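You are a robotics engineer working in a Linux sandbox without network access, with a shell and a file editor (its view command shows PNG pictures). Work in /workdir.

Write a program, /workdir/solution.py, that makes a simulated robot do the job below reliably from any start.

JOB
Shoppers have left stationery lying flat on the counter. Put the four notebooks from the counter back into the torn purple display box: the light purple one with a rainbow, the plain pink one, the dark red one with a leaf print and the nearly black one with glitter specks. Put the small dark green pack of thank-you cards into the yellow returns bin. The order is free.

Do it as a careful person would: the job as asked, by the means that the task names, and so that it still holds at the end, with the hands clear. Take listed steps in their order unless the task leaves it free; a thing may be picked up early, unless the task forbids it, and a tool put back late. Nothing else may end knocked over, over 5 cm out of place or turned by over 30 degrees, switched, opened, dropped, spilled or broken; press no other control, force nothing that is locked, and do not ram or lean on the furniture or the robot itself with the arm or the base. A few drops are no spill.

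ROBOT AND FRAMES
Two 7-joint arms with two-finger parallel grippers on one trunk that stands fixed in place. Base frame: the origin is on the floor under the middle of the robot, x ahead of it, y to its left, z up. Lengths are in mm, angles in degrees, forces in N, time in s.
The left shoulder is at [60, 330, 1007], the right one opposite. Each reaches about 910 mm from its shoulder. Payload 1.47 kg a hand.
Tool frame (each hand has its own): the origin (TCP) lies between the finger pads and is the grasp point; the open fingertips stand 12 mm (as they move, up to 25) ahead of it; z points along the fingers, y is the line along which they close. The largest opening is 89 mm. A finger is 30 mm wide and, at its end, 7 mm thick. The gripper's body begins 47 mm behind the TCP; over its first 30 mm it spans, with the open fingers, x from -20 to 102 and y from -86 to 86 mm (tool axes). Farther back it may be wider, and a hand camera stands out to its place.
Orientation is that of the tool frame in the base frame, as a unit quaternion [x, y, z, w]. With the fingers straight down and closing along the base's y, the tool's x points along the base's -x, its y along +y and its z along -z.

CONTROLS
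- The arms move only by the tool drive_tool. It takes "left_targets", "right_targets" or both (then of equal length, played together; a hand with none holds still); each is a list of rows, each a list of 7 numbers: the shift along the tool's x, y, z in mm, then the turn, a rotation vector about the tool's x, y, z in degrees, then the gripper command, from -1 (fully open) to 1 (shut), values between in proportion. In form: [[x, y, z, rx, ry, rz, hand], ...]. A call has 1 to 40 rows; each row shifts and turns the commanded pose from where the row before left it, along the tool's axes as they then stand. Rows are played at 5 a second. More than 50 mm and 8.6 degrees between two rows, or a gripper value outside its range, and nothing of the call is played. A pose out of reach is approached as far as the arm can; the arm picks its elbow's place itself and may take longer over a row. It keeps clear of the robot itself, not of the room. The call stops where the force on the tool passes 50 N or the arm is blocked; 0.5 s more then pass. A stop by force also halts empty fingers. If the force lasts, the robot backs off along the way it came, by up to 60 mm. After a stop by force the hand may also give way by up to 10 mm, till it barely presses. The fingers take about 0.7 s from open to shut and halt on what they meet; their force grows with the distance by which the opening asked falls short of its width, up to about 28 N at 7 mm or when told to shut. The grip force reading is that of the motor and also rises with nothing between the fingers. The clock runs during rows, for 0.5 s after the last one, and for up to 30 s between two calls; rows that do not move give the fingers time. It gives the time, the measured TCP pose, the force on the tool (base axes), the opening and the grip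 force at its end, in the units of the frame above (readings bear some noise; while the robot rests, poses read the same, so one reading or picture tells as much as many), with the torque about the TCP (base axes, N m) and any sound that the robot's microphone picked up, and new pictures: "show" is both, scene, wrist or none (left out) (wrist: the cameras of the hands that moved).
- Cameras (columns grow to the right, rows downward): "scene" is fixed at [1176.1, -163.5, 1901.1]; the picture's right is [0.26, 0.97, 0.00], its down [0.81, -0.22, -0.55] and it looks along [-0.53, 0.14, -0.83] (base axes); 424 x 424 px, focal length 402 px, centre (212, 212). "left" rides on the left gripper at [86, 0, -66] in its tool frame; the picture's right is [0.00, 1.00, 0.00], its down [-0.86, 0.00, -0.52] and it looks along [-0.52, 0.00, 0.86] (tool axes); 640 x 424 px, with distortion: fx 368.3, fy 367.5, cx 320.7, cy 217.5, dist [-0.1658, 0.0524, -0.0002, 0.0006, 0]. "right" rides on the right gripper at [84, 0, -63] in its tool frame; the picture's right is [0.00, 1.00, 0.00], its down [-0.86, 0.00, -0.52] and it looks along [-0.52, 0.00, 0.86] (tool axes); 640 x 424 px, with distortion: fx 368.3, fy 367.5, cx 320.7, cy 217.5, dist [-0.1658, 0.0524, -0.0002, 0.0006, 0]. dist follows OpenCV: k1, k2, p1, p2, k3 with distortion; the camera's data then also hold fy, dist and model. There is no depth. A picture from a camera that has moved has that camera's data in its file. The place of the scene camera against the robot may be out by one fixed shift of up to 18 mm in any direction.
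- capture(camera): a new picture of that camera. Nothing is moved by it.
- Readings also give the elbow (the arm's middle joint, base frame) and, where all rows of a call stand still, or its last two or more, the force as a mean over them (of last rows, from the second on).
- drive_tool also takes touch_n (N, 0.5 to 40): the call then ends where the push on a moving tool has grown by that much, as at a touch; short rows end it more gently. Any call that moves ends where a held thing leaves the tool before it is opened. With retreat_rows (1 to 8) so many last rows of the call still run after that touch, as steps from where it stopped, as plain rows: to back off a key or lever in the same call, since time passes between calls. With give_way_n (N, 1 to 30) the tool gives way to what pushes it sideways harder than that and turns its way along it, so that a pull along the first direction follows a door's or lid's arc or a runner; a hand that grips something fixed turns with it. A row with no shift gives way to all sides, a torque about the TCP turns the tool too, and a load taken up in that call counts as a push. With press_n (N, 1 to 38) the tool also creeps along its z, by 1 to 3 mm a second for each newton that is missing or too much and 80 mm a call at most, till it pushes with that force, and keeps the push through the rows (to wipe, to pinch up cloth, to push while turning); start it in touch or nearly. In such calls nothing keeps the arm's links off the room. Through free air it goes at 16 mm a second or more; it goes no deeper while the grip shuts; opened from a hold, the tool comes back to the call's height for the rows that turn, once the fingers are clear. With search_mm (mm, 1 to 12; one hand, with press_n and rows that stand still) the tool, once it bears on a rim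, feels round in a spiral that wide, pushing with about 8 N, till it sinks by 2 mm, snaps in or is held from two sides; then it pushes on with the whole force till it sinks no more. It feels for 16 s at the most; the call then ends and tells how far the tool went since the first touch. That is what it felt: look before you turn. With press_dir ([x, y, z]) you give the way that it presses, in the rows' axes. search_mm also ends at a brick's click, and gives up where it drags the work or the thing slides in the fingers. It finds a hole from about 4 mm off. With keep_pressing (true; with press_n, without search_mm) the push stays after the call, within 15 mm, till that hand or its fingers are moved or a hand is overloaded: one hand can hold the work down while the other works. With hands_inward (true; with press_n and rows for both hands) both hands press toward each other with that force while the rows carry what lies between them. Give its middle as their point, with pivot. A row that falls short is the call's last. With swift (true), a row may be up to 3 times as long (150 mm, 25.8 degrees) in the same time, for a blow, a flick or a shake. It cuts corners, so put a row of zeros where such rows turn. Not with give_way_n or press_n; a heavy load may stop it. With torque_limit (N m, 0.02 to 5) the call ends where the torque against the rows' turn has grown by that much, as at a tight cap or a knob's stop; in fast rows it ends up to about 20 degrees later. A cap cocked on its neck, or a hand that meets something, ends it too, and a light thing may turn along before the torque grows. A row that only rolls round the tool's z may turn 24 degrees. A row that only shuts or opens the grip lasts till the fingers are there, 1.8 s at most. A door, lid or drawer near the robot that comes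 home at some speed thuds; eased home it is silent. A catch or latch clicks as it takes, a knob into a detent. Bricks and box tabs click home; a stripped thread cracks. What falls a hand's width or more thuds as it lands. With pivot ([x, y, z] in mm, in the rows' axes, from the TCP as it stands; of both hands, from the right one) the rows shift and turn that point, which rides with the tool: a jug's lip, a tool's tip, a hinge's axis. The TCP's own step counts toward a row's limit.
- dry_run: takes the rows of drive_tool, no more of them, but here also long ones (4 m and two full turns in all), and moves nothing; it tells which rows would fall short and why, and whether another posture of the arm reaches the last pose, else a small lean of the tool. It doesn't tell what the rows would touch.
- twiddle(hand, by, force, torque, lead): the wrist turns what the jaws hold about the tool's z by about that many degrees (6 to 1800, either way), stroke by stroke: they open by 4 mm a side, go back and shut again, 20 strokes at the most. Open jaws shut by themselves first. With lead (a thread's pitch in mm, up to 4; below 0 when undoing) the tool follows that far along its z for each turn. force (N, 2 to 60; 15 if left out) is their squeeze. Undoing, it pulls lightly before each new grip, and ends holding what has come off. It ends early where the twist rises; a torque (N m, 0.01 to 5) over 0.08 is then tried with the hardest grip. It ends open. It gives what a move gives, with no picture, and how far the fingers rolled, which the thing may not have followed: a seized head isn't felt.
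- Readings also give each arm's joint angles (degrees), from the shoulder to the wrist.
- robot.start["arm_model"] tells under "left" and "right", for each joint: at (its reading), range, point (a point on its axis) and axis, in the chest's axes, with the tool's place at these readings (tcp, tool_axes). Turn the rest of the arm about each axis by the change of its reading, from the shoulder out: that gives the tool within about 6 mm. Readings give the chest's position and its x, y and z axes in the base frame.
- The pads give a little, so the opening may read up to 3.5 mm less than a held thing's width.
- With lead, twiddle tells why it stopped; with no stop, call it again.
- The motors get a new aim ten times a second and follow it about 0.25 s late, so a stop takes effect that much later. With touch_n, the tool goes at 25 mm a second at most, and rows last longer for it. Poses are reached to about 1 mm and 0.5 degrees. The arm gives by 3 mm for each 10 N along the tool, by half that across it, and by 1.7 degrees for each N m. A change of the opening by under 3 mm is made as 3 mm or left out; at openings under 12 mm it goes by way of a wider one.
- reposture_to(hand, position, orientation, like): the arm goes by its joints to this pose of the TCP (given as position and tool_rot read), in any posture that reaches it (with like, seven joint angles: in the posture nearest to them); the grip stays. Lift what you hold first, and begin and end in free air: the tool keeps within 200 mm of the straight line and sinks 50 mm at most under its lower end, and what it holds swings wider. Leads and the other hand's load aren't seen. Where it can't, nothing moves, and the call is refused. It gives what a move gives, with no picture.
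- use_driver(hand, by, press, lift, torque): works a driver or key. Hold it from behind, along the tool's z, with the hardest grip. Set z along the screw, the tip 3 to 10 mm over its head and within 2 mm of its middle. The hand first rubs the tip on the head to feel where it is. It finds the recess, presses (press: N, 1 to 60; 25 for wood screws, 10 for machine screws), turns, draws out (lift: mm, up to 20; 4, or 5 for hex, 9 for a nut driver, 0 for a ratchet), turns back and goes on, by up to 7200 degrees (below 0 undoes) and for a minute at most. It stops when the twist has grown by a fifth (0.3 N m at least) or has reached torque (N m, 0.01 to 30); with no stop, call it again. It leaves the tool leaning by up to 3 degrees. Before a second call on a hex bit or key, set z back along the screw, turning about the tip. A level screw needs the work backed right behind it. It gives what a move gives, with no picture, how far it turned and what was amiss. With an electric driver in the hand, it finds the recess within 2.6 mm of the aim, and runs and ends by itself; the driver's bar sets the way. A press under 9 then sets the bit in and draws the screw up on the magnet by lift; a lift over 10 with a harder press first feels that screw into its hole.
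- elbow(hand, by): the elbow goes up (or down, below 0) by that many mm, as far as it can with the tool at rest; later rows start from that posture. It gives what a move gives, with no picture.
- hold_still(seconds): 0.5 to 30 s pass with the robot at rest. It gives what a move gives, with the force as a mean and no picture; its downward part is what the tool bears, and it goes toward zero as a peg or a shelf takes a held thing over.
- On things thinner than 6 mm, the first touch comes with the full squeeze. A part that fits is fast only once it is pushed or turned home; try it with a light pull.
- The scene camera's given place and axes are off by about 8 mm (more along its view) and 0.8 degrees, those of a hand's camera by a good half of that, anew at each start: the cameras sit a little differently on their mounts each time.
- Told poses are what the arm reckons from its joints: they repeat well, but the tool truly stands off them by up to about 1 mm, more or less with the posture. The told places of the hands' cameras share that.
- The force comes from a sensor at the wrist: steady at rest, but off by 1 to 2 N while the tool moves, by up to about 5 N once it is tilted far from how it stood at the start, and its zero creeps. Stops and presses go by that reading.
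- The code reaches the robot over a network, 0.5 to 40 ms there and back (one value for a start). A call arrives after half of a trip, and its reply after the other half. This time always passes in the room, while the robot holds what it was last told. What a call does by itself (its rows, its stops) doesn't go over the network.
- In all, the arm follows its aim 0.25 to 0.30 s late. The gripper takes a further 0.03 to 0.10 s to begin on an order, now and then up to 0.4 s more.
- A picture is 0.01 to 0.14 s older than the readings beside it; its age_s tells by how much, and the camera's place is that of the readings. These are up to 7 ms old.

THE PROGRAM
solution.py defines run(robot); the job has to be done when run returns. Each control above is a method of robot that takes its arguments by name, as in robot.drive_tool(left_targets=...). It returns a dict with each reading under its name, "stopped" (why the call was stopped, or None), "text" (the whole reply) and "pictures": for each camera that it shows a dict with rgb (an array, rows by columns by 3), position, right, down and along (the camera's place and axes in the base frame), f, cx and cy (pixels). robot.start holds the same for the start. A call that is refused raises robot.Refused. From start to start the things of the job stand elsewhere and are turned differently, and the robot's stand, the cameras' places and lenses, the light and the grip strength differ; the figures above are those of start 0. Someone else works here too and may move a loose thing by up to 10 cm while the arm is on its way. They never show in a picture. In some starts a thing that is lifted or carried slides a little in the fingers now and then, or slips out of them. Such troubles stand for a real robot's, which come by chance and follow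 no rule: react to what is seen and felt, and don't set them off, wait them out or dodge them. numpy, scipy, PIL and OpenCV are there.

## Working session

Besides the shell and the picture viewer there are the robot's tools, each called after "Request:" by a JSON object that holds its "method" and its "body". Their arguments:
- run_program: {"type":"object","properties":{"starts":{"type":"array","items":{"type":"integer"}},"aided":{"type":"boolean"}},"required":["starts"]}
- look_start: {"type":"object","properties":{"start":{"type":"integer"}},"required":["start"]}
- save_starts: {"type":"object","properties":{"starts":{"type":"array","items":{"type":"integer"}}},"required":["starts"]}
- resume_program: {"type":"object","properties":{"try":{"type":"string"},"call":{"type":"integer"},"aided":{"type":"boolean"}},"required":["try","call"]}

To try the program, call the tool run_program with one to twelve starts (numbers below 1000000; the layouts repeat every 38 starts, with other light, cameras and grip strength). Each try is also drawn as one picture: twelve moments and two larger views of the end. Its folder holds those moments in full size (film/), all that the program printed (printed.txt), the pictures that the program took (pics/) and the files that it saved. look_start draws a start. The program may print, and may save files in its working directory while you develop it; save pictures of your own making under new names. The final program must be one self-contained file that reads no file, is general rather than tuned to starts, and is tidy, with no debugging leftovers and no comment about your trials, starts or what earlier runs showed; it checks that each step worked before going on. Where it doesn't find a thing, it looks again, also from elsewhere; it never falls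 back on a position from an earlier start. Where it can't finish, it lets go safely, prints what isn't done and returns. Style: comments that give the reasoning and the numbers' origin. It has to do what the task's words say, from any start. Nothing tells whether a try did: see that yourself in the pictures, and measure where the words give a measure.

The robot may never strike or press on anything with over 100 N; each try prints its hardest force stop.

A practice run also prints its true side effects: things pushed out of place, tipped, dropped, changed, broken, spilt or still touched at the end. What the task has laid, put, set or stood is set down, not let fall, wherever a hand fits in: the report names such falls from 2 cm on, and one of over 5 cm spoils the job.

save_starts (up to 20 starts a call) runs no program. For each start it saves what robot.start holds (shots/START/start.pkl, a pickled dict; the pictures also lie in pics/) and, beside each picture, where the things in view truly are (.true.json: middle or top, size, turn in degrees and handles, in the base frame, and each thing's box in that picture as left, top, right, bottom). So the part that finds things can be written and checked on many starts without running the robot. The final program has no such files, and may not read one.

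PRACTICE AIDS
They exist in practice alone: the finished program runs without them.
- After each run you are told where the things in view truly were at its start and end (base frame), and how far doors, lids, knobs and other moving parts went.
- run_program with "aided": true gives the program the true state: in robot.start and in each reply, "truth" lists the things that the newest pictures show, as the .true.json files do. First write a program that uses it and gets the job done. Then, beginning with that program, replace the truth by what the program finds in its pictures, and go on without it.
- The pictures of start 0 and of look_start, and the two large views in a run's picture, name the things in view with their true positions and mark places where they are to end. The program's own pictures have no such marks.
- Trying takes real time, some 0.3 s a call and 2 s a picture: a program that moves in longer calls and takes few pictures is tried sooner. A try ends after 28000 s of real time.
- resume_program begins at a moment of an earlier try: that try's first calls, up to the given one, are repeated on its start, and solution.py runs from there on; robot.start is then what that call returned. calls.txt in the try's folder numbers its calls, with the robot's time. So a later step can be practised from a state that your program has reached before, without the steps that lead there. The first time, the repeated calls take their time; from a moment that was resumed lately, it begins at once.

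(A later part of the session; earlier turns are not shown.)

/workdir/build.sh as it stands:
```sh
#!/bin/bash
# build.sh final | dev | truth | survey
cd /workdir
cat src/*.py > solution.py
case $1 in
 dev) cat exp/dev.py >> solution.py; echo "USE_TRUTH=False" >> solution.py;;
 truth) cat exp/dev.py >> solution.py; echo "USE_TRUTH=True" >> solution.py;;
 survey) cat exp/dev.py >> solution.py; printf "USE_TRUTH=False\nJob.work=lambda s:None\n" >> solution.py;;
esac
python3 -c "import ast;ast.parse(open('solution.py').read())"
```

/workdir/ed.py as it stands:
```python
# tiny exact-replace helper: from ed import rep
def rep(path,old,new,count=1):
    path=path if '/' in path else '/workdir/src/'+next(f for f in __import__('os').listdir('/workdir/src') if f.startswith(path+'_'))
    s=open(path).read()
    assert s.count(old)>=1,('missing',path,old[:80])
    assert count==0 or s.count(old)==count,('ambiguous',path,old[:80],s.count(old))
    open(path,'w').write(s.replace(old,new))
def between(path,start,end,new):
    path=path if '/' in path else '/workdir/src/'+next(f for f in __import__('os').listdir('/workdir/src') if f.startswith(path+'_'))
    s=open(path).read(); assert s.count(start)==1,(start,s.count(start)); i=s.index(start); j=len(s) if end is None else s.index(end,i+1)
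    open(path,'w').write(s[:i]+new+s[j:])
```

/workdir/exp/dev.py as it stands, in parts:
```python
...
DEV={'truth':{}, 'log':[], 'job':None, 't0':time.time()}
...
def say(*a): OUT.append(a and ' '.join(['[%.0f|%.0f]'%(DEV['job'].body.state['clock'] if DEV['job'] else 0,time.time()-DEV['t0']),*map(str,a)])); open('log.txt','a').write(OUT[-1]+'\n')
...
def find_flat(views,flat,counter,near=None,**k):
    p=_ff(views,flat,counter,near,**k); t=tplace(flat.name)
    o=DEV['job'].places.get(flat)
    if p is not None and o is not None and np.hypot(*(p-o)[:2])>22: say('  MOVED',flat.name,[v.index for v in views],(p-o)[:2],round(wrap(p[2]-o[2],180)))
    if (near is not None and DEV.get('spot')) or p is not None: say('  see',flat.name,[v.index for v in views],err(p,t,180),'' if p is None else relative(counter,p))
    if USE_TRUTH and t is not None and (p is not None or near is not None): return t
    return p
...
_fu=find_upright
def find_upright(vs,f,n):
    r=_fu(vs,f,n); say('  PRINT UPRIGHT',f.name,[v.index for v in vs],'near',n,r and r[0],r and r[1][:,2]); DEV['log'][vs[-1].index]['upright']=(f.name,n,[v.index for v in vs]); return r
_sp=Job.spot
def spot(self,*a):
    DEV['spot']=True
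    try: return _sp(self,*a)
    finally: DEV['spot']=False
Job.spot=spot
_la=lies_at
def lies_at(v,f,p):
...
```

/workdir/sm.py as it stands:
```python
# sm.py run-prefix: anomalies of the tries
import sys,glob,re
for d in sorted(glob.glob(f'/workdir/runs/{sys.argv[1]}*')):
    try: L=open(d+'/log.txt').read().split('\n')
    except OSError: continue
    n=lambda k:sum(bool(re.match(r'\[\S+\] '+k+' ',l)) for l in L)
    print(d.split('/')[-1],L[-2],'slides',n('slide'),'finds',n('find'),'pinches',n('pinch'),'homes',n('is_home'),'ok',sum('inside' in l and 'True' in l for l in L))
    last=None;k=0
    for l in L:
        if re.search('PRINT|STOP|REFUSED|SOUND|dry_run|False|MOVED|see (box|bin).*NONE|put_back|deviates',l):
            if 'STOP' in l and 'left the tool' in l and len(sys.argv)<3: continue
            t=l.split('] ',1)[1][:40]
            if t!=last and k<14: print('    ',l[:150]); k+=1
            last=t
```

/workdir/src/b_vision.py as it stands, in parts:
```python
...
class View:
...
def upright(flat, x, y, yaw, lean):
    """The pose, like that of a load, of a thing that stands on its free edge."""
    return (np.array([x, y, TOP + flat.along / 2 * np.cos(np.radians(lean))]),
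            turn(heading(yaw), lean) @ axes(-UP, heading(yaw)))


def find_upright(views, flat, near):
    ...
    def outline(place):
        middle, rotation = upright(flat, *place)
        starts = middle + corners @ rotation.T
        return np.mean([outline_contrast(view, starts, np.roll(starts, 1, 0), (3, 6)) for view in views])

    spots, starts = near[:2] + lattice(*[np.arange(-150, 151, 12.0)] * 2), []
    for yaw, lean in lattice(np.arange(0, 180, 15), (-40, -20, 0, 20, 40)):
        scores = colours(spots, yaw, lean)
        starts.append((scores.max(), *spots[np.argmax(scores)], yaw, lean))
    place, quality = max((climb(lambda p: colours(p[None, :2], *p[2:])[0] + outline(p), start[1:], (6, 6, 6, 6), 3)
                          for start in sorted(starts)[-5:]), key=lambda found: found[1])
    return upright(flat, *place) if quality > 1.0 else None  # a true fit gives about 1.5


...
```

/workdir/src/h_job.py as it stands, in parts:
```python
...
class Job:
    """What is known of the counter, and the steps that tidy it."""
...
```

View /workdir/o.png

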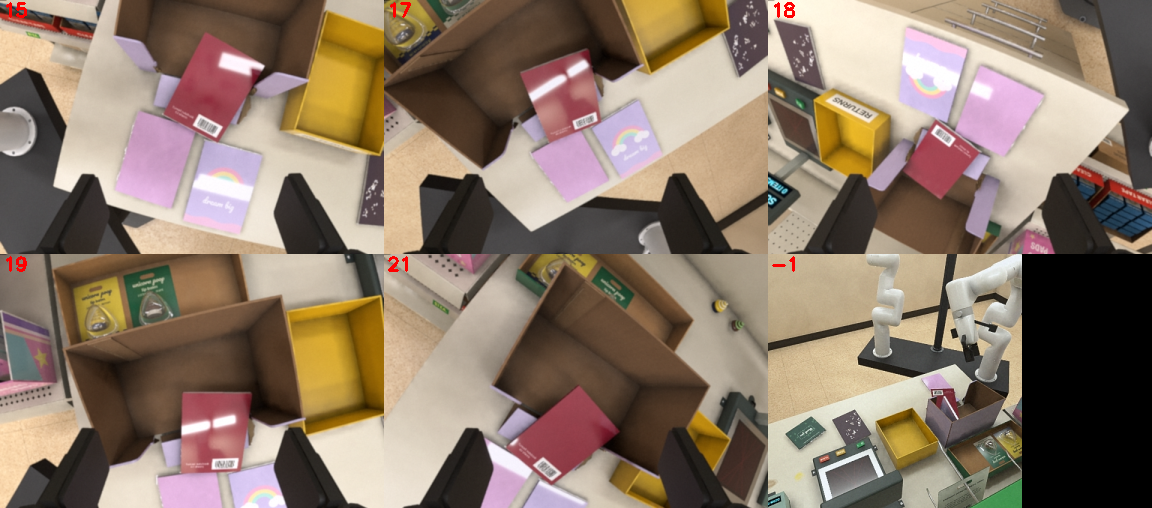

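```bash
cd /workdir; python3 - <<'EOF'
from ed import *
rep('b','''    find_upright.last = place, quality, outline(place)
    return upright(flat, *place) if quality > 0.8 and abs(place[3]) < 60 else None
''','''    return upright(flat, *place) if quality > 1.0 else None  # a true fit gives about 1.5
''')
s=open('exp/dev.py').read()
s=s.replace("find_upright.last=None; r=_fu(vs,f,n); say('  UPRIGHT',f.name,[v.index for v in vs],'near',n,r is not None,find_upright.last)","r=_fu(vs,f,n); say('  PRINT UPRIGHT',f.name,[v.index for v in vs],'near',n,r and r[0],r and r[1][:,2])")
s=s.replace("    if near is not None or p is not None: say('  see',flat.name","    if (near is not None and DEV.get('spot')) or p is not None: say('  see',flat.name")
s=s.replace("_la=lies_at","""_sp=Job.spot
def spot(self,*a):
    DEV['spot']=True
    try: return _sp(self,*a)
    finally: DEV['spot']=False
Job.spot=spot
_la=lies_at""")
open('exp/dev.py','w').write(s)
EOF
./build.sh dev; cp -r src src_bak2
```

```text
(no output)
```

Request:
{"method": "run_program", "body": {"starts": [26,28,29,30,31,32,33,34,35,57]}}

```text
start 26: the program ran to its end; ended at 490 s after 297 calls; force stops 0; side effects: none; picture: runs/028_start26/film.png
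truly, at the start (base frame, mm): rainbow notebook middle [328.0, 142.0, 863.0], turned -92.0 degrees; torn display box top [590.0, 234.0, 863.0], turned -97.0 degrees; plain notebook middle [342.0, 366.0, 863.0], turned 143.0 degrees; leaf notebook middle [379.0, -49.0, 863.0], turned 88.0 degrees; glitter notebook middle [370.0, -190.0, 863.0], turned -90.0 degrees; small thank-you card pack middle [381.0, -491.0, 865.0], turned 63.0 degrees; returns bin middle [590.0, -40.0, 902.0], turned -90.0 degrees; torn box flap middle [484.0, 238.0, 870.0], turned to -0.0 degrees (shut 88.0, open 0.0); torn display box middle [589.0, 234.0, 944.0], turned -97.0 degrees; price checker switch middle [556.0, -212.0, 899.0], turned to 12.0 degrees (shut -12.0, open 12.0); void key middle [556.0, -290.0, 898.0], slid to -0.0 (shut 0.0, open 3.0)
truly, at the end (base frame, mm): rainbow notebook middle [588.0, 327.0, 937.0], turned -3.0 degrees; torn display box top [590.0, 234.0, 863.0], turned -97.0 degrees; plain notebook middle [583.0, 134.0, 937.0], turned 175.0 degrees; leaf notebook middle [593.0, 318.0, 936.0], turned 177.0 degrees; glitter notebook middle [572.0, 147.0, 936.0], turned -5.0 degrees; small thank-you card pack middle [638.0, -39.0, 868.0], turned 91.0 degrees; returns bin middle [595.0, -40.0, 902.0], turned -89.0 degrees
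truly, parts that move: torn box flap turns from 88 (shut) to 0 (open) degrees: -0 at the start, -0 to -0 on the way, -0 at the end; price checker switch turns from -12 (shut) to 12 (open) degrees: 12 at the start, 12 to 12 on the way, 12 at the end; void key slides from 0 (shut) to 3 (open) mm: -0 at the start, -0 to -0 on the way, -0 at the end; clear key slides from 0 (shut) to 3 (open) mm: -0 at the start, -0 to -0 on the way, -0 at the end; second stock chest drawer slides from 0 (shut) to 615 (open) mm: 0 at the start, 0 to 0 on the way, 0 at the end; top stock chest drawer slides from 0 (shut) to 615 (open) mm: 0 at the start, 0 to 0 on the way, 0 at the end; left counter cupboard door turns from 0 (shut) to 108 (open) degrees: 0 at the start, 0 to 0 on the way, 0 at the end; print key slides from 0 (shut) to 3 (open) mm: -0 at the start, -0 to -0 on the way, -0 at the end
rainbow notebook: the rainbow notebook is not in the left hand

start 28: the program ran to its end; ended at 427 s after 262 calls; force stops 0; side effects: none; picture: runs/028_start28/film.png
truly, at the start (base frame, mm): rainbow notebook middle [417.0, 21.0, 863.0], turned -45.0 degrees; torn display box top [499.0, 234.0, 863.0], turned 136.0 degrees; plain notebook middle [319.0, 156.0, 863.0], turned 12.0 degrees; leaf notebook middle [533.0, -130.0, 863.0], turned 132.0 degrees; glitter notebook middle [664.0, -210.0, 863.0], turned 44.0 degrees; small thank-you card pack middle [873.0, -353.0, 865.0], turned -67.0 degrees; returns bin middle [703.0, 51.0, 902.0], turned 134.0 degrees; torn display box middle [499.0, 235.0, 944.0], turned 136.0 degrees
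truly, at the end (base frame, mm): rainbow notebook middle [568.0, 169.0, 937.0], turned 49.0 degrees; torn display box top [499.0, 234.0, 863.0], turned 136.0 degrees; plain notebook middle [561.0, 180.0, 936.0], turned 49.0 degrees; leaf notebook middle [440.0, 296.0, 936.0], turned 48.0 degrees; glitter notebook middle [424.0, 299.0, 937.0], turned -132.0 degrees; small thank-you card pack middle [733.0, 82.0, 868.0], turned -46.0 degrees; returns bin middle [703.0, 51.0, 902.0], turned 134.0 degrees
truly, parts that move: torn box flap turns from 88 (shut) to 0 (open) degrees: 0.2 at the start, 0.1 to 0.2 on the way, 0.1 at the end; top stock chest drawer slides from 0 (shut) to 615 (open) mm: 0 at the start, 0 to 0 on the way, 0 at the end; price checker switch turns from -12 (shut) to 12 (open) degrees: 12 at the start, 12 to 12 on the way, 12 at the end; void key slides from 0 (shut) to 3 (open) mm: -0 at the start, -0 to -0 on the way, -0 at the end; clear key slides from 0 (shut) to 3 (open) mm: -0 at the start, -0 to -0 on the way, -0 at the end; second stock chest drawer slides from 0 (shut) to 615 (open) mm: 0 at the start, 0 to 0 on the way, 0 at the end; left counter cupboard door turns from 0 (shut) to 108 (open) degrees: 0 at the start, 0 to 0 on the way, 0 at the end; label printer lid turns from 0 (shut) to 110 (open) degrees: -0 at the start, -0 to -0 on the way, -0 at the end

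start 29: the program ran to its end; ended at 440 s after 260 calls; force stops 0; side effects: none; picture: runs/028_start29/film.png
truly, at the start (base frame, mm): rainbow notebook middle [411.0, 66.0, 863.0], turned 118.0 degrees; torn display box top [531.0, 263.0, 863.0], turned -45.0 degrees; plain notebook middle [245.0, 142.0, 863.0], turned 52.0 degrees; leaf notebook middle [507.0, -91.0, 863.0], turned -47.0 degrees; glitter notebook middle [693.0, -172.0, 863.0], turned 146.0 degrees; small thank-you card pack middle [890.0, -328.0, 865.0], turned 77.0 degrees; returns bin middle [757.0, 122.0, 902.0], turned 37.0 degrees; torn box flap middle [462.0, 182.0, 870.0], turned to -0.0 degrees (shut 88.0, open 0.0); torn display box middle [530.0, 262.0, 944.0], turned -45.0 degrees
truly, at the end (base frame, mm): rainbow notebook middle [589.0, 199.0, 936.0], turned 47.0 degrees; torn display box top [531.0, 262.0, 863.0], turned -45.0 degrees; plain notebook middle [586.0, 208.0, 935.0], turned 47.0 degrees; leaf notebook middle [601.0, 196.0, 936.0], turned -133.0 degrees; glitter notebook middle [463.0, 326.0, 937.0], turned 49.0 degrees; small thank-you card pack middle [781.0, 133.0, 868.0], turned 127.0 degrees; returns bin middle [757.0, 122.0, 902.0], turned 37.0 degrees
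truly, parts that move: torn box flap turns from 88 (shut) to 0 (open) degrees: -0 at the start, -0 to -0 on the way, -0 at the end; price checker switch turns from -12 (shut) to 12 (open) degrees: 12 at the start, 12 to 12 on the way, 12 at the end; void key slides from 0 (shut) to 3 (open) mm: -0 at the start, -0 to -0 on the way, -0 at the end; clear key slides from 0 (shut) to 3 (open) mm: -0 at the start, -0 to -0 on the way, -0 at the end; top stock chest drawer slides from 0 (shut) to 615 (open) mm: 0 at the start, 0 to 0 on the way, 0 at the end; left counter cupboard door turns from 0 (shut) to 108 (open) degrees: 0 at the start, 0 to 0 on the way, 0 at the end; second stock chest drawer slides from 0 (shut) to 615 (open) mm: 0 at the start, 0 to 0 on the way, 0 at the end; print key slides from 0 (shut) to 3 (open) mm: -0 at the start, -0 to -0 on the way, -0 at the end

start 30: the program ran to its end; ended at 19 s after 20 calls; force stops 2, the hardest at 112 N; side effects: tin tray was pushed out of place; picture: runs/028_start30/film.png
truly, at the start (base frame, mm): rainbow notebook middle [285.0, -227.0, 863.0], turned -77.0 degrees; torn display box top [511.0, -190.0, 863.0], turned -90.0 degrees; plain notebook middle [253.0, -40.0, 863.0], turned -41.0 degrees; leaf notebook middle [250.0, -417.0, 863.0], turned 81.0 degrees; glitter notebook middle [228.0, -554.0, 863.0], turned -88.0 degrees; small thank-you card pack middle [271.0, -731.0, 865.0], turned -179.0 degrees; returns bin middle [644.0, -454.0, 902.0], turned 88.0 degrees; sealed pencil tin middle [627.0, 121.0, 1185.0], turned -96.0 degrees; torn box flap middle [405.0, -198.0, 870.0], turned to -0.0 degrees (shut 88.0, open 0.0); torn display box middle [510.0, -190.0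, 944.0], turned -90.0 degrees; sealed pencil tin middle [637.0, 208.0, 1184.0], turned -97.0 degrees; pencil tin tray middle [637.0, 208.0, 1225.0], turned -90.0 degrees
truly, at the end (base frame, mm): rainbow notebook middle [285.0, -227.0, 863.0], turned -77.0 degrees; torn display box top [511.0, -190.0, 863.0], turned -90.0 degrees; plain notebook middle [253.0, -40.0, 863.0], turned -41.0 degrees; leaf notebook middle [250.0, -417.0, 863.0], turned 81.0 degrees; glitter notebook middle [228.0, -554.0, 863.0], turned -88.0 degrees; small thank-you card pack middle [271.0, -731.0, 865.0], turned -179.0 degrees; returns bin middle [644.0, -454.0, 902.0], turned 88.0 degrees; sealed pencil tin middle [814.0, 528.0, 1180.0], turned -91.0 degrees; pencil tin tray middle [811.0, 528.0, 1220.0], turned -83.0 degrees; sealed pencil tin middle [815.0, 606.0, 1179.0], turned -89.0 degrees; sealed pencil tin middle [809.0, 454.0, 1181.0], turned -91.0 degrees
truly, parts that move: torn box flap turns from 88 (shut) to 0 (open) degrees: -0 at the start, -0 to -0 on the way, -0 at the end
stopped (left hand): the force on the tool passed its limit at 53 N (the readings are from after the stop); the commanded pose is now the measured one
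Not done: the rainbow notebook is not in the box.
Not done: the pink notebook is not in the box.
Not done: the leaf notebook is not in the box.
Not done: the glitter notebook is not in the box.
Not done: the card pack is not in the bin.

start 31: the program ran to its end; ended at 443 s after 275 calls; force stops 0; side effects: none; picture: runs/028_start31/film.png
truly, at the start (base frame, mm): rainbow notebook middle [407.0, 31.0, 863.0], turned 98.0 degrees; torn display box top [531.0, 263.0, 863.0], turned -45.0 degrees; plain notebook middle [233.0, 175.0, 863.0], turned -69.0 degrees; leaf notebook middle [537.0, -85.0, 863.0], turned -45.0 degrees; glitter notebook middle [671.0, -162.0, 863.0], turned 42.0 degrees; small thank-you card pack middle [793.0, -306.0, 865.0], turned 115.0 degrees; returns bin middle [759.0, 143.0, 902.0], turned 142.0 degrees; torn box flap middle [462.0, 182.0, 870.0], turned to -0.0 degrees (shut 88.0, open 0.0)
truly, at the end (base frame, mm): rainbow notebook middle [603.0, 194.0, 937.0], turned 47.0 degrees; torn display box top [531.0, 262.0, 863.0], turned -45.0 degrees; plain notebook middle [583.0, 204.0, 935.0], turned -133.0 degrees; leaf notebook middle [595.0, 201.0, 936.0], turned -133.0 degrees; glitter notebook middle [453.0, 315.0, 937.0], turned 48.0 degrees; small thank-you card pack middle [790.0, 174.0, 868.0], turned 142.0 degrees; returns bin middle [761.0, 145.0, 902.0], turned 142.0 degrees; sealed note card case middle [424.0, 721.0, 1600.0], turned -44.0 degrees
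truly, parts that move: torn box flap turns from 88 (shut) to 0 (open) degrees: -0 at the start, -0 to -0 on the way, -0 at the end; top stock chest drawer slides from 0 (shut) to 615 (open) mm: 0 at the start, 0 to 0 on the way, 0 at the end; price checker switch turns from -12 (shut) to 12 (open) degrees: 12 at the start, 12 to 12 on the way, 12 at the end; void key slides from 0 (shut) to 3 (open) mm: -0 at the start, -0 to -0 on the way, -0 at the end; second stock chest drawer slides from 0 (shut) to 615 (open) mm: 0 at the start, 0 to 0 on the way, 0 at the end; clear key slides from 0 (shut) to 3 (open) mm: -0 at the start, -0 to -0 on the way, -0 at the end; left counter cupboard door turns from 0 (shut) to 108 (open) degrees: 0 at the start, 0 to 0 on the way, 0 at the end; right counter cupboard door turns from 0 (shut) to 108 (open) degrees: 0 at the start, 0 to 0 on the way, 0 at the end

start 32: the program ran to its end; ended at 427 s after 262 calls; force stops 0; side effects: none; picture: runs/028_start32/film.png
truly, at the start (base frame, mm): rainbow notebook middle [360.0, 220.0, 863.0], turned -90.0 degrees; torn display box top [549.0, 300.0, 863.0], turned 82.0 degrees; plain notebook middle [337.0, 433.0, 863.0], turned 117.0 degrees; leaf notebook middle [338.0, 48.0, 863.0], turned -92.0 degrees; glitter notebook middle [356.0, -100.0, 863.0], turned -78.0 degrees; small thank-you card pack middle [435.0, -477.0, 865.0], turned -43.0 degrees; returns bin middle [661.0, 53.0, 902.0], turned -83.0 degrees; price checker switch middle [556.0, -113.0, 899.0], turned to 12.0 degrees (shut -12.0, open 12.0); void key middle [556.0, -190.0, 898.0], slid to -0.0 (shut 0.0, open 3.0); clear key middle [556.0, -250.0, 898.0], slid to -0.0 (shut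 0.0, open 3.0)
truly, at the end (base frame, mm): rainbow notebook middle [542.0, 208.0, 937.0], turned 175.0 degrees; torn display box top [549.0, 301.0, 863.0], turned 82.0 degrees; plain notebook middle [558.0, 399.0, 937.0], turned 173.0 degrees; leaf notebook middle [539.0, 219.0, 936.0], turned -5.0 degrees; glitter notebook middle [557.0, 387.0, 936.0], turned -7.0 degrees; small thank-you card pack middle [705.0, 56.0, 868.0], turned 97.0 degrees; returns bin middle [662.0, 53.0, 902.0], turned -83.0 degrees
truly, parts that move: price checker switch turns from -12 (shut) to 12 (open) degrees: 12 at the start, 12 to 12 on the way, 12 at the end; void key slides from 0 (shut) to 3 (open) mm: -0 at the start, -0 to -0 on the way, -0 at the end; clear key slides from 0 (shut) to 3 (open) mm: -0 at the start, -0 to -0 on the way, -0 at the end; torn box flap turns from 88 (shut) to 0 (open) degrees: -0 at the start, -0 to -0 on the way, -0 at the end; top stock chest drawer slides from 0 (shut) to 615 (open) mm: 0 at the start, 0 to 0 on the way, 0 at the end; second stock chest drawer slides from 0 (shut) to 615 (open) mm: 0 at the start, 0 to 0 on the way, 0 at the end; left counter cupboard door turns from 0 (shut) to 108 (open) degrees: 0 at the start, 0 to 0 on the way, 0 at the end; print key slides from 0 (shut) to 3 (open) mm: -0 at the start, -0 to -0 on the way, -0 at the end

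start 33: the program ran to its end; ended at 592 s after 402 calls; force stops 0; side effects: none; picture: runs/028_start33/film.png
truly, at the start (base frame, mm): rainbow notebook middle [410.0, 186.0, 863.0], turned 108.0 degrees; plain notebook middle [408.0, 396.0, 863.0], turned -78.0 degrees; leaf notebook middle [420.0, 10.0, 863.0], turned -90.0 degrees; glitter notebook middle [483.0, -151.0, 863.0], turned 41.0 degrees; small thank-you card pack middle [483.0, -420.0, 865.0], turned -179.0 degrees; returns bin middle [781.0, -9.0, 902.0], turned 96.0 degrees; torn display box middle [618.0, 342.0, 944.0], turned 91.0 degrees; price checker switch middle [606.0, -162.0, 899.0], turned to 12.0 degrees (shut -12.0, open 12.0); void key middle [606.0, -240.0, 898.0], slid to -0.0 (shut 0.0, open 3.0)
truly, at the end (base frame, mm): rainbow notebook middle [619.0, 247.0, 937.0], turned 6.0 degrees; torn display box top [617.0, 341.0, 863.0], turned 91.0 degrees; plain notebook middle [613.0, 260.0, 935.0], turned -174.0 degrees; leaf notebook middle [616.0, 271.0, 934.0], turned 6.0 degrees; glitter notebook middle [601.0, 436.0, 936.0], turned 3.0 degrees; small thank-you card pack middle [835.0, -9.0, 868.0], turned -87.0 degrees; returns bin middle [792.0, -8.0, 902.0], turned 93.0 degrees
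truly, parts that move: price checker switch turns from -12 (shut) to 12 (open) degrees: 12 at the start, 12 to 12 on the way, 12 at the end; void key slides from 0 (shut) to 3 (open) mm: -0 at the start, -0 to -0 on the way, -0 at the end; torn box flap turns from 88 (shut) to 0 (open) degrees: -0 at the start, -0 to -0 on the way, -0 at the end; top stock chest drawer slides from 0 (shut) to 615 (open) mm: 0 at the start, 0 to 0 on the way, 0 at the end; second stock chest drawer slides from 0 (shut) to 615 (open) mm: 0 at the start, 0 to 0 on the way, 0 at the end; clear key slides from 0 (shut) to 3 (open) mm: -0 at the start, -0 to -0 on the way, -0 at the end; left counter cupboard door turns from 0 (shut) to 108 (open) degrees: 0 at the start, 0 to 0 on the way, 0 at the end; print key slides from 0 (shut) to 3 (open) mm: -0 at the start, -0 to -0 on the way, -0 at the end
glitter notebook: the glitter notebook is not in the left hand
card pack: the card pack is not in the right hand
card pack: the right hand fell short
card pack: the right hand fell short

start 34: the program ran to its end; ended at 386 s after 235 calls; force stops 0; side effects: none; picture: runs/028_start34/film.png
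truly, at the start (base frame, mm): rainbow notebook middle [488.0, 67.0, 863.0], turned -54.0 degrees; torn display box top [601.0, 263.0, 863.0], turned -45.0 degrees; plain notebook middle [306.0, 169.0, 863.0], turned -10.0 degrees; leaf notebook middle [597.0, -92.0, 863.0], turned -122.0 degrees; glitter notebook middle [714.0, -191.0, 863.0], turned -45.0 degrees; small thank-you card pack middle [790.0, -313.0, 865.0], turned -29.0 degrees; returns bin middle [764.0, 71.0, 902.0], turned -45.0 degrees
truly, at the end (base frame, mm): rainbow notebook middle [664.0, 201.0, 936.0], turned -133.0 degrees; torn display box top [602.0, 262.0, 863.0], turned -45.0 degrees; plain notebook middle [674.0, 196.0, 937.0], turned 47.0 degrees; leaf notebook middle [659.0, 214.0, 935.0], turned -133.0 degrees; glitter notebook middle [536.0, 332.0, 937.0], turned -130.0 degrees; small thank-you card pack middle [792.0, 104.0, 868.0], turned -45.0 degrees; returns bin middle [764.0, 71.0, 902.0], turned -45.0 degrees
truly, parts that move: torn box flap turns from 88 (shut) to 0 (open) degrees: -0 at the start, -0 to -0 on the way, -0 at the end; price checker switch turns from -12 (shut) to 12 (open) degrees: 12 at the start, 12 to 12 on the way, 12 at the end; void key slides from 0 (shut) to 3 (open) mm: -0 at the start, -0 to -0 on the way, -0 at the end; clear key slides from 0 (shut) to 3 (open) mm: -0 at the start, -0 to -0 on the way, -0 at the end; top stock chest drawer slides from 0 (shut) to 615 (open) mm: 0 at the start, 0 to 0 on the way, 0 at the end; second stock chest drawer slides from 0 (shut) to 615 (open) mm: 0 at the start, 0 to 0 on the way, 0 at the end; left counter cupboard door turns from 0 (shut) to 108 (open) degrees: 0 at the start, 0 to 0 on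 the way, 0 at the end; right counter cupboard door turns from 0 (shut) to 108 (open) degrees: 0 at the start, 0 to 0 on the way, 0 at the end

start 35: the program ran to its end; ended at 442 s after 266 calls; force stops 0; side effects: none; picture: runs/028_start35/film.png
truly, at the start (base frame, mm): rainbow notebook middle [395.0, -47.0, 863.0], turned -132.0 degrees; torn display box top [531.0, 192.0, 863.0], turned -45.0 degrees; plain notebook middle [274.0, 88.0, 863.0], turned 144.0 degrees; leaf notebook middle [511.0, -165.0, 863.0], turned -61.0 degrees; glitter notebook middle [651.0, -276.0, 863.0], turned 110.0 degrees; small thank-you card pack middle [886.0, -366.0, 865.0], turned 71.0 degrees; returns bin middle [722.0, 9.0, 904.0], turned 57.0 degrees; torn display box middle [530.0, 191.0, 944.0], turned -45.0 degrees; torn box flap middle [462.0, 111.0, 870.0], turned to -0.0 degrees (shut 88.0, open 0.0)
truly, at the end (base frame, mm): rainbow notebook middle [576.0, 131.0, 934.0], turned -133.0 degrees; torn display box top [531.0, 191.0, 863.0], turned -45.0 degrees; plain notebook middle [459.0, 247.0, 936.0], turned 50.0 degrees; leaf notebook middle [595.0, 132.0, 936.0], turned -133.0 degrees; glitter notebook middle [604.0, 124.0, 937.0], turned 47.0 degrees; small thank-you card pack middle [737.0, 31.0, 869.0], turned 147.0 degrees; returns bin middle [723.0, 9.0, 904.0], turned 57.0 degrees
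truly, parts that move: torn box flap turns from 88 (shut) to 0 (open) degrees: -0 at the start, -0 to -0 on the way, -0 at the end; price checker switch turns from -12 (shut) to 12 (open) degrees: 12 at the start, 12 to 12 on the way, 12 at the end; void key slides from 0 (shut) to 3 (open) mm: -0 at the start, -0 to -0 on the way, -0 at the end; clear key slides from 0 (shut) to 3 (open) mm: -0 at the start, -0 to -0 on the way, -0 at the end; left counter cupboard door turns from 0 (shut) to 108 (open) degrees: 0 at the start, 0 to 0 on the way, 0 at the end; top stock chest drawer slides from 0 (shut) to 615 (open) mm: 0 at the start, 0 to 0 on the way, 0 at the end; second stock chest drawer slides from 0 (shut) to 615 (open) mm: 0 at the start, 0 to 0 on the way, 0 at the end; print key slides from 0 (shut) to 3 (open) mm: -0 at the start, -0 to -0 on the way, -0 at the end

start 57: the program ran to its end; ended at 450 s after 256 calls; force stops 0; side effects: none; picture: runs/028_start57/film.png
truly, at the start (base frame, mm): rainbow notebook middle [310.0, 270.0, 863.0], turned -90.0 degrees; torn display box top [561.0, 360.0, 863.0], turned -90.0 degrees; plain notebook middle [346.0, 457.0, 863.0], turned -49.0 degrees; leaf notebook middle [320.0, 110.0, 863.0], turned -90.0 degrees; glitter notebook middle [353.0, -47.0, 863.0], turned -96.0 degrees; small thank-you card pack middle [312.0, -399.0, 865.0], turned -36.0 degrees; returns bin middle [561.0, 100.0, 902.0], turned 96.0 degrees; price checker switch middle [506.0, -63.0, 899.0], turned to 12.0 degrees (shut -12.0, open 12.0); void key middle [506.0, -140.0, 898.0], slid to -0.0 (shut 0.0, open 3.0); clear key middle [506.0, -200.0, 898.0], slid to -0.0 (shut 0.0, open 3.0);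 torn box flap middle [455.0, 352.0, 870.0], turned to -0.0 degrees (shut 88.0, open 0.0)
truly, at the end (base frame, mm): 
truly, parts that move: price checker switch turns from -12 (shut) to 12 (open) degrees: 12 at the start, 12 to 12 on the way, 12 at the end; void key slides from 0 (shut) to 3 (open) mm: -0 at the start, -0 to -0 on the way, -0 at the end; clear key slides from 0 (shut) to 3 (open) mm: -0 at the start, -0 to -0 on the way, -0 at the end; torn box flap turns from 88 (shut) to 0 (open) degrees: -0 at the start, -0 to -0 on the way, -0 at the end; top stock chest drawer slides from 0 (shut) to 615 (open) mm: 0 at the start, 0 to 0 on the way, 0 at the end; second stock chest drawer slides from 0 (shut) to 615 (open) mm: 0 at the start, 0 to 0 on the way, 0 at the end; left counter cupboard door turns from 0 (shut) to 108 (open) degrees: 0 at the start, 0 to 0 on the way, 0 at the end; print key slides from 0 (shut) to 3 (open) mm: -0 at the start, -0 to -0 on the way, -0 at the end
```

```bash
cd /workdir; python3 sm.py 028
```

```text
028_start26 [490|666] end slides 11 finds 2 pinches 6 homes 5 ok 5
     [72|137]   hop deviates left [-33.2   0.6 -19.  140.1  43.2 105.9 -61. ] [ 15.5   0.  -15.5   0.    0.2   0.1   0.1] 2.9s
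     [242|356] PRINT rainbow notebook: the rainbow notebook is not in the left hand
028_start28 [427|561] end slides 10 finds 0 pinches 5 homes 5 ok 5
     [44|102]   lies_at rainbow notebook 11 False
     [348|472]   lies_at leaf notebook 47 False
     [350|475]   MOVED leaf notebook [48] [ 59.8 -32.3] 0
028_start29 [440|656] end slides 9 finds 0 pinches 5 homes 5 ok 5
028_start30 [19|29] end slides 0 finds 0 pinches 0 homes 0 ok 0
     [16|28]   STOP reposture_to stopped (left hand): the force on the tool passed its limit at 53 N (the readings are from after the stop); the commanded 
     [18|28] PRINT stopped (left hand): the force on the tool passed its limit at 53 N (the readings are from after the stop); the commanded pose is now th
     [18|29]   hop deviates left [-30. -28.   0.  46.   0.  70.   0.] [ 24.9  40.8 -20.1  23.8   9.4  -5.7  -8.3] 1.1s
     [18|29]   STOP reposture_to stopped (left hand): the force on the tool passed its limit at 112 N (the readings are from after the stop); the commanded
     [19|29] PRINT Not done: the rainbow notebook is not in the box.
     [19|29] PRINT Not done: the pink notebook is not in the box.
     [19|29] PRINT Not done: the leaf notebook is not in the box.
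     [19|29] PRINT Not done: the glitter notebook is not in the box.
     [19|29] PRINT Not done: the card pack is not in the bin.
028_start31 [443|612] end slides 9 finds 0 pinches 5 homes 5 ok 5
     [88|145]   see box [15] NONE
     [88|146]   MOVED box [ 6.9 47.3  4.2]
     [178|285]   see box [27] NONE
     [178|286]   MOVED box [ 2.3 41.8  1.5]
     [291|443]   MOVED card pack [42] [-64.1  24.4] 1
     [430|600]   see box [58] NONE
     [430|601]   MOVED box [ 5.8 41.6  3.2]
028_start32 [427|585] end slides 9 finds 0 pinches 5 homes 5 ok 5
     [88|151]   hop deviates left [  54.1   59.4 -133.3   79.3   72.7  122.9  133.7] [ 23.  -23.6  15.9   3.1 -29.5 -23.3  12.6] 1.6s
     [255|383]   hop deviates left [ 11.9   3.7  -5.4  72.4   0.4 103.9   0.8] [-13.4   0.2  14.4  -0.4  -0.7   0.4   0.8] 1.9s
028_start33 [592|764] end slides 22 finds 4 pinches 7 homes 5 ok 5
     [46|107]   MOVED rainbow notebook [11] [ 7.7 65.8] 2
     [307|459]   SOUND heard: thud
     [310|459] PRINT glitter notebook: the glitter notebook is not in the left hand
     [441|616]   hop deviates right [ 17.8 -17.1 -31.  139.   51.8  64.7 112.7] [-7.8 -2.5 -0.1  4.7  5.4  3.1 18.9] 1.3s
     [444|617] PRINT card pack: the card pack is not in the right hand
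     [505|681] PRINT card pack: the right hand fell short
     [539|714]   MOVED card pack [82] [-94.8  56.4] 34
     [589|761]   MOVED bin [ 9.  -1.5 -2.2]
028_start34 [386|530] end slides 6 finds 0 pinches 5 homes 5 ok 5
028_start35 [442|641] end slides 11 finds 0 pinches 5 homes 5 ok 5
     [40|96]   lies_at glitter notebook 11 False
028_start57 [450|634] end slides 9 finds 0 pinches 5 homes 5 ok 5
```

```bash
cd /workdir; wc -l src/*.py; ls runs | tail -15; cat runs/028_start30/log.txt | head -80
```

```text
   169 src/a_base.py
   492 src/b_vision.py
    78 src/c_kin.py
   128 src/d_space.py
   336 src/e_body.py
    72 src/f_lane.py
   213 src/g_plan.py
   545 src/h_job.py
  2033 total
027_start22
027_start23
027_start24
027_start25
027_start27
028_start26
028_start28
028_start29
028_start30
028_start31
028_start32
028_start33
028_start34
028_start35
028_start57
[0|0] find_counter call 0
[10|13]   begin -> left cost 0 q [  24.7   10.7  -11.2   72.7   32.   106.9 -105.2] 
[12|16]   begin -> left cost 0 q [   7.8   15.3  -20.1   66.7   35.5  109.1 -106. ] 
[14|20]   begin -> left cost 60 q [   2.   -23.8  -11.8  116.2   31.5   83.2 -121.1] 
[16|24]   begin -> left cost 0 q [ -6.5   2.5 -13.2  86.9  27.7  75.5 -62.1] 
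[16|28]   STOP reposture_to stopped (left hand): the force on the tool passed its limit at 53 N (the readings are from after the stop); the commanded pose is now the measured one
[18|28] PRINT stopped (left hand): the force on the tool passed its limit at 53 N (the readings are from after the stop); the commanded pose is now the measured one
[18|29]   hop deviates left [-30. -28.   0.  46.   0.  70.   0.] [ 24.9  40.8 -20.1  23.8   9.4  -5.7  -8.3] 1.1s
[18|29]   STOP reposture_to stopped (left hand): the force on the tool passed its limit at 112 N (the readings are from after the stop); the commanded pose is now the measured one
[19|29] PRINT Not done: the rainbow notebook is not in the box.
[19|29] PRINT Not done: the pink notebook is not in the box.
[19|29] PRINT Not done: the leaf notebook is not in the box.
[19|29] PRINT Not done: the glitter notebook is not in the box.
[19|29] PRINT Not done: the card pack is not in the bin.
[19|29] end
```

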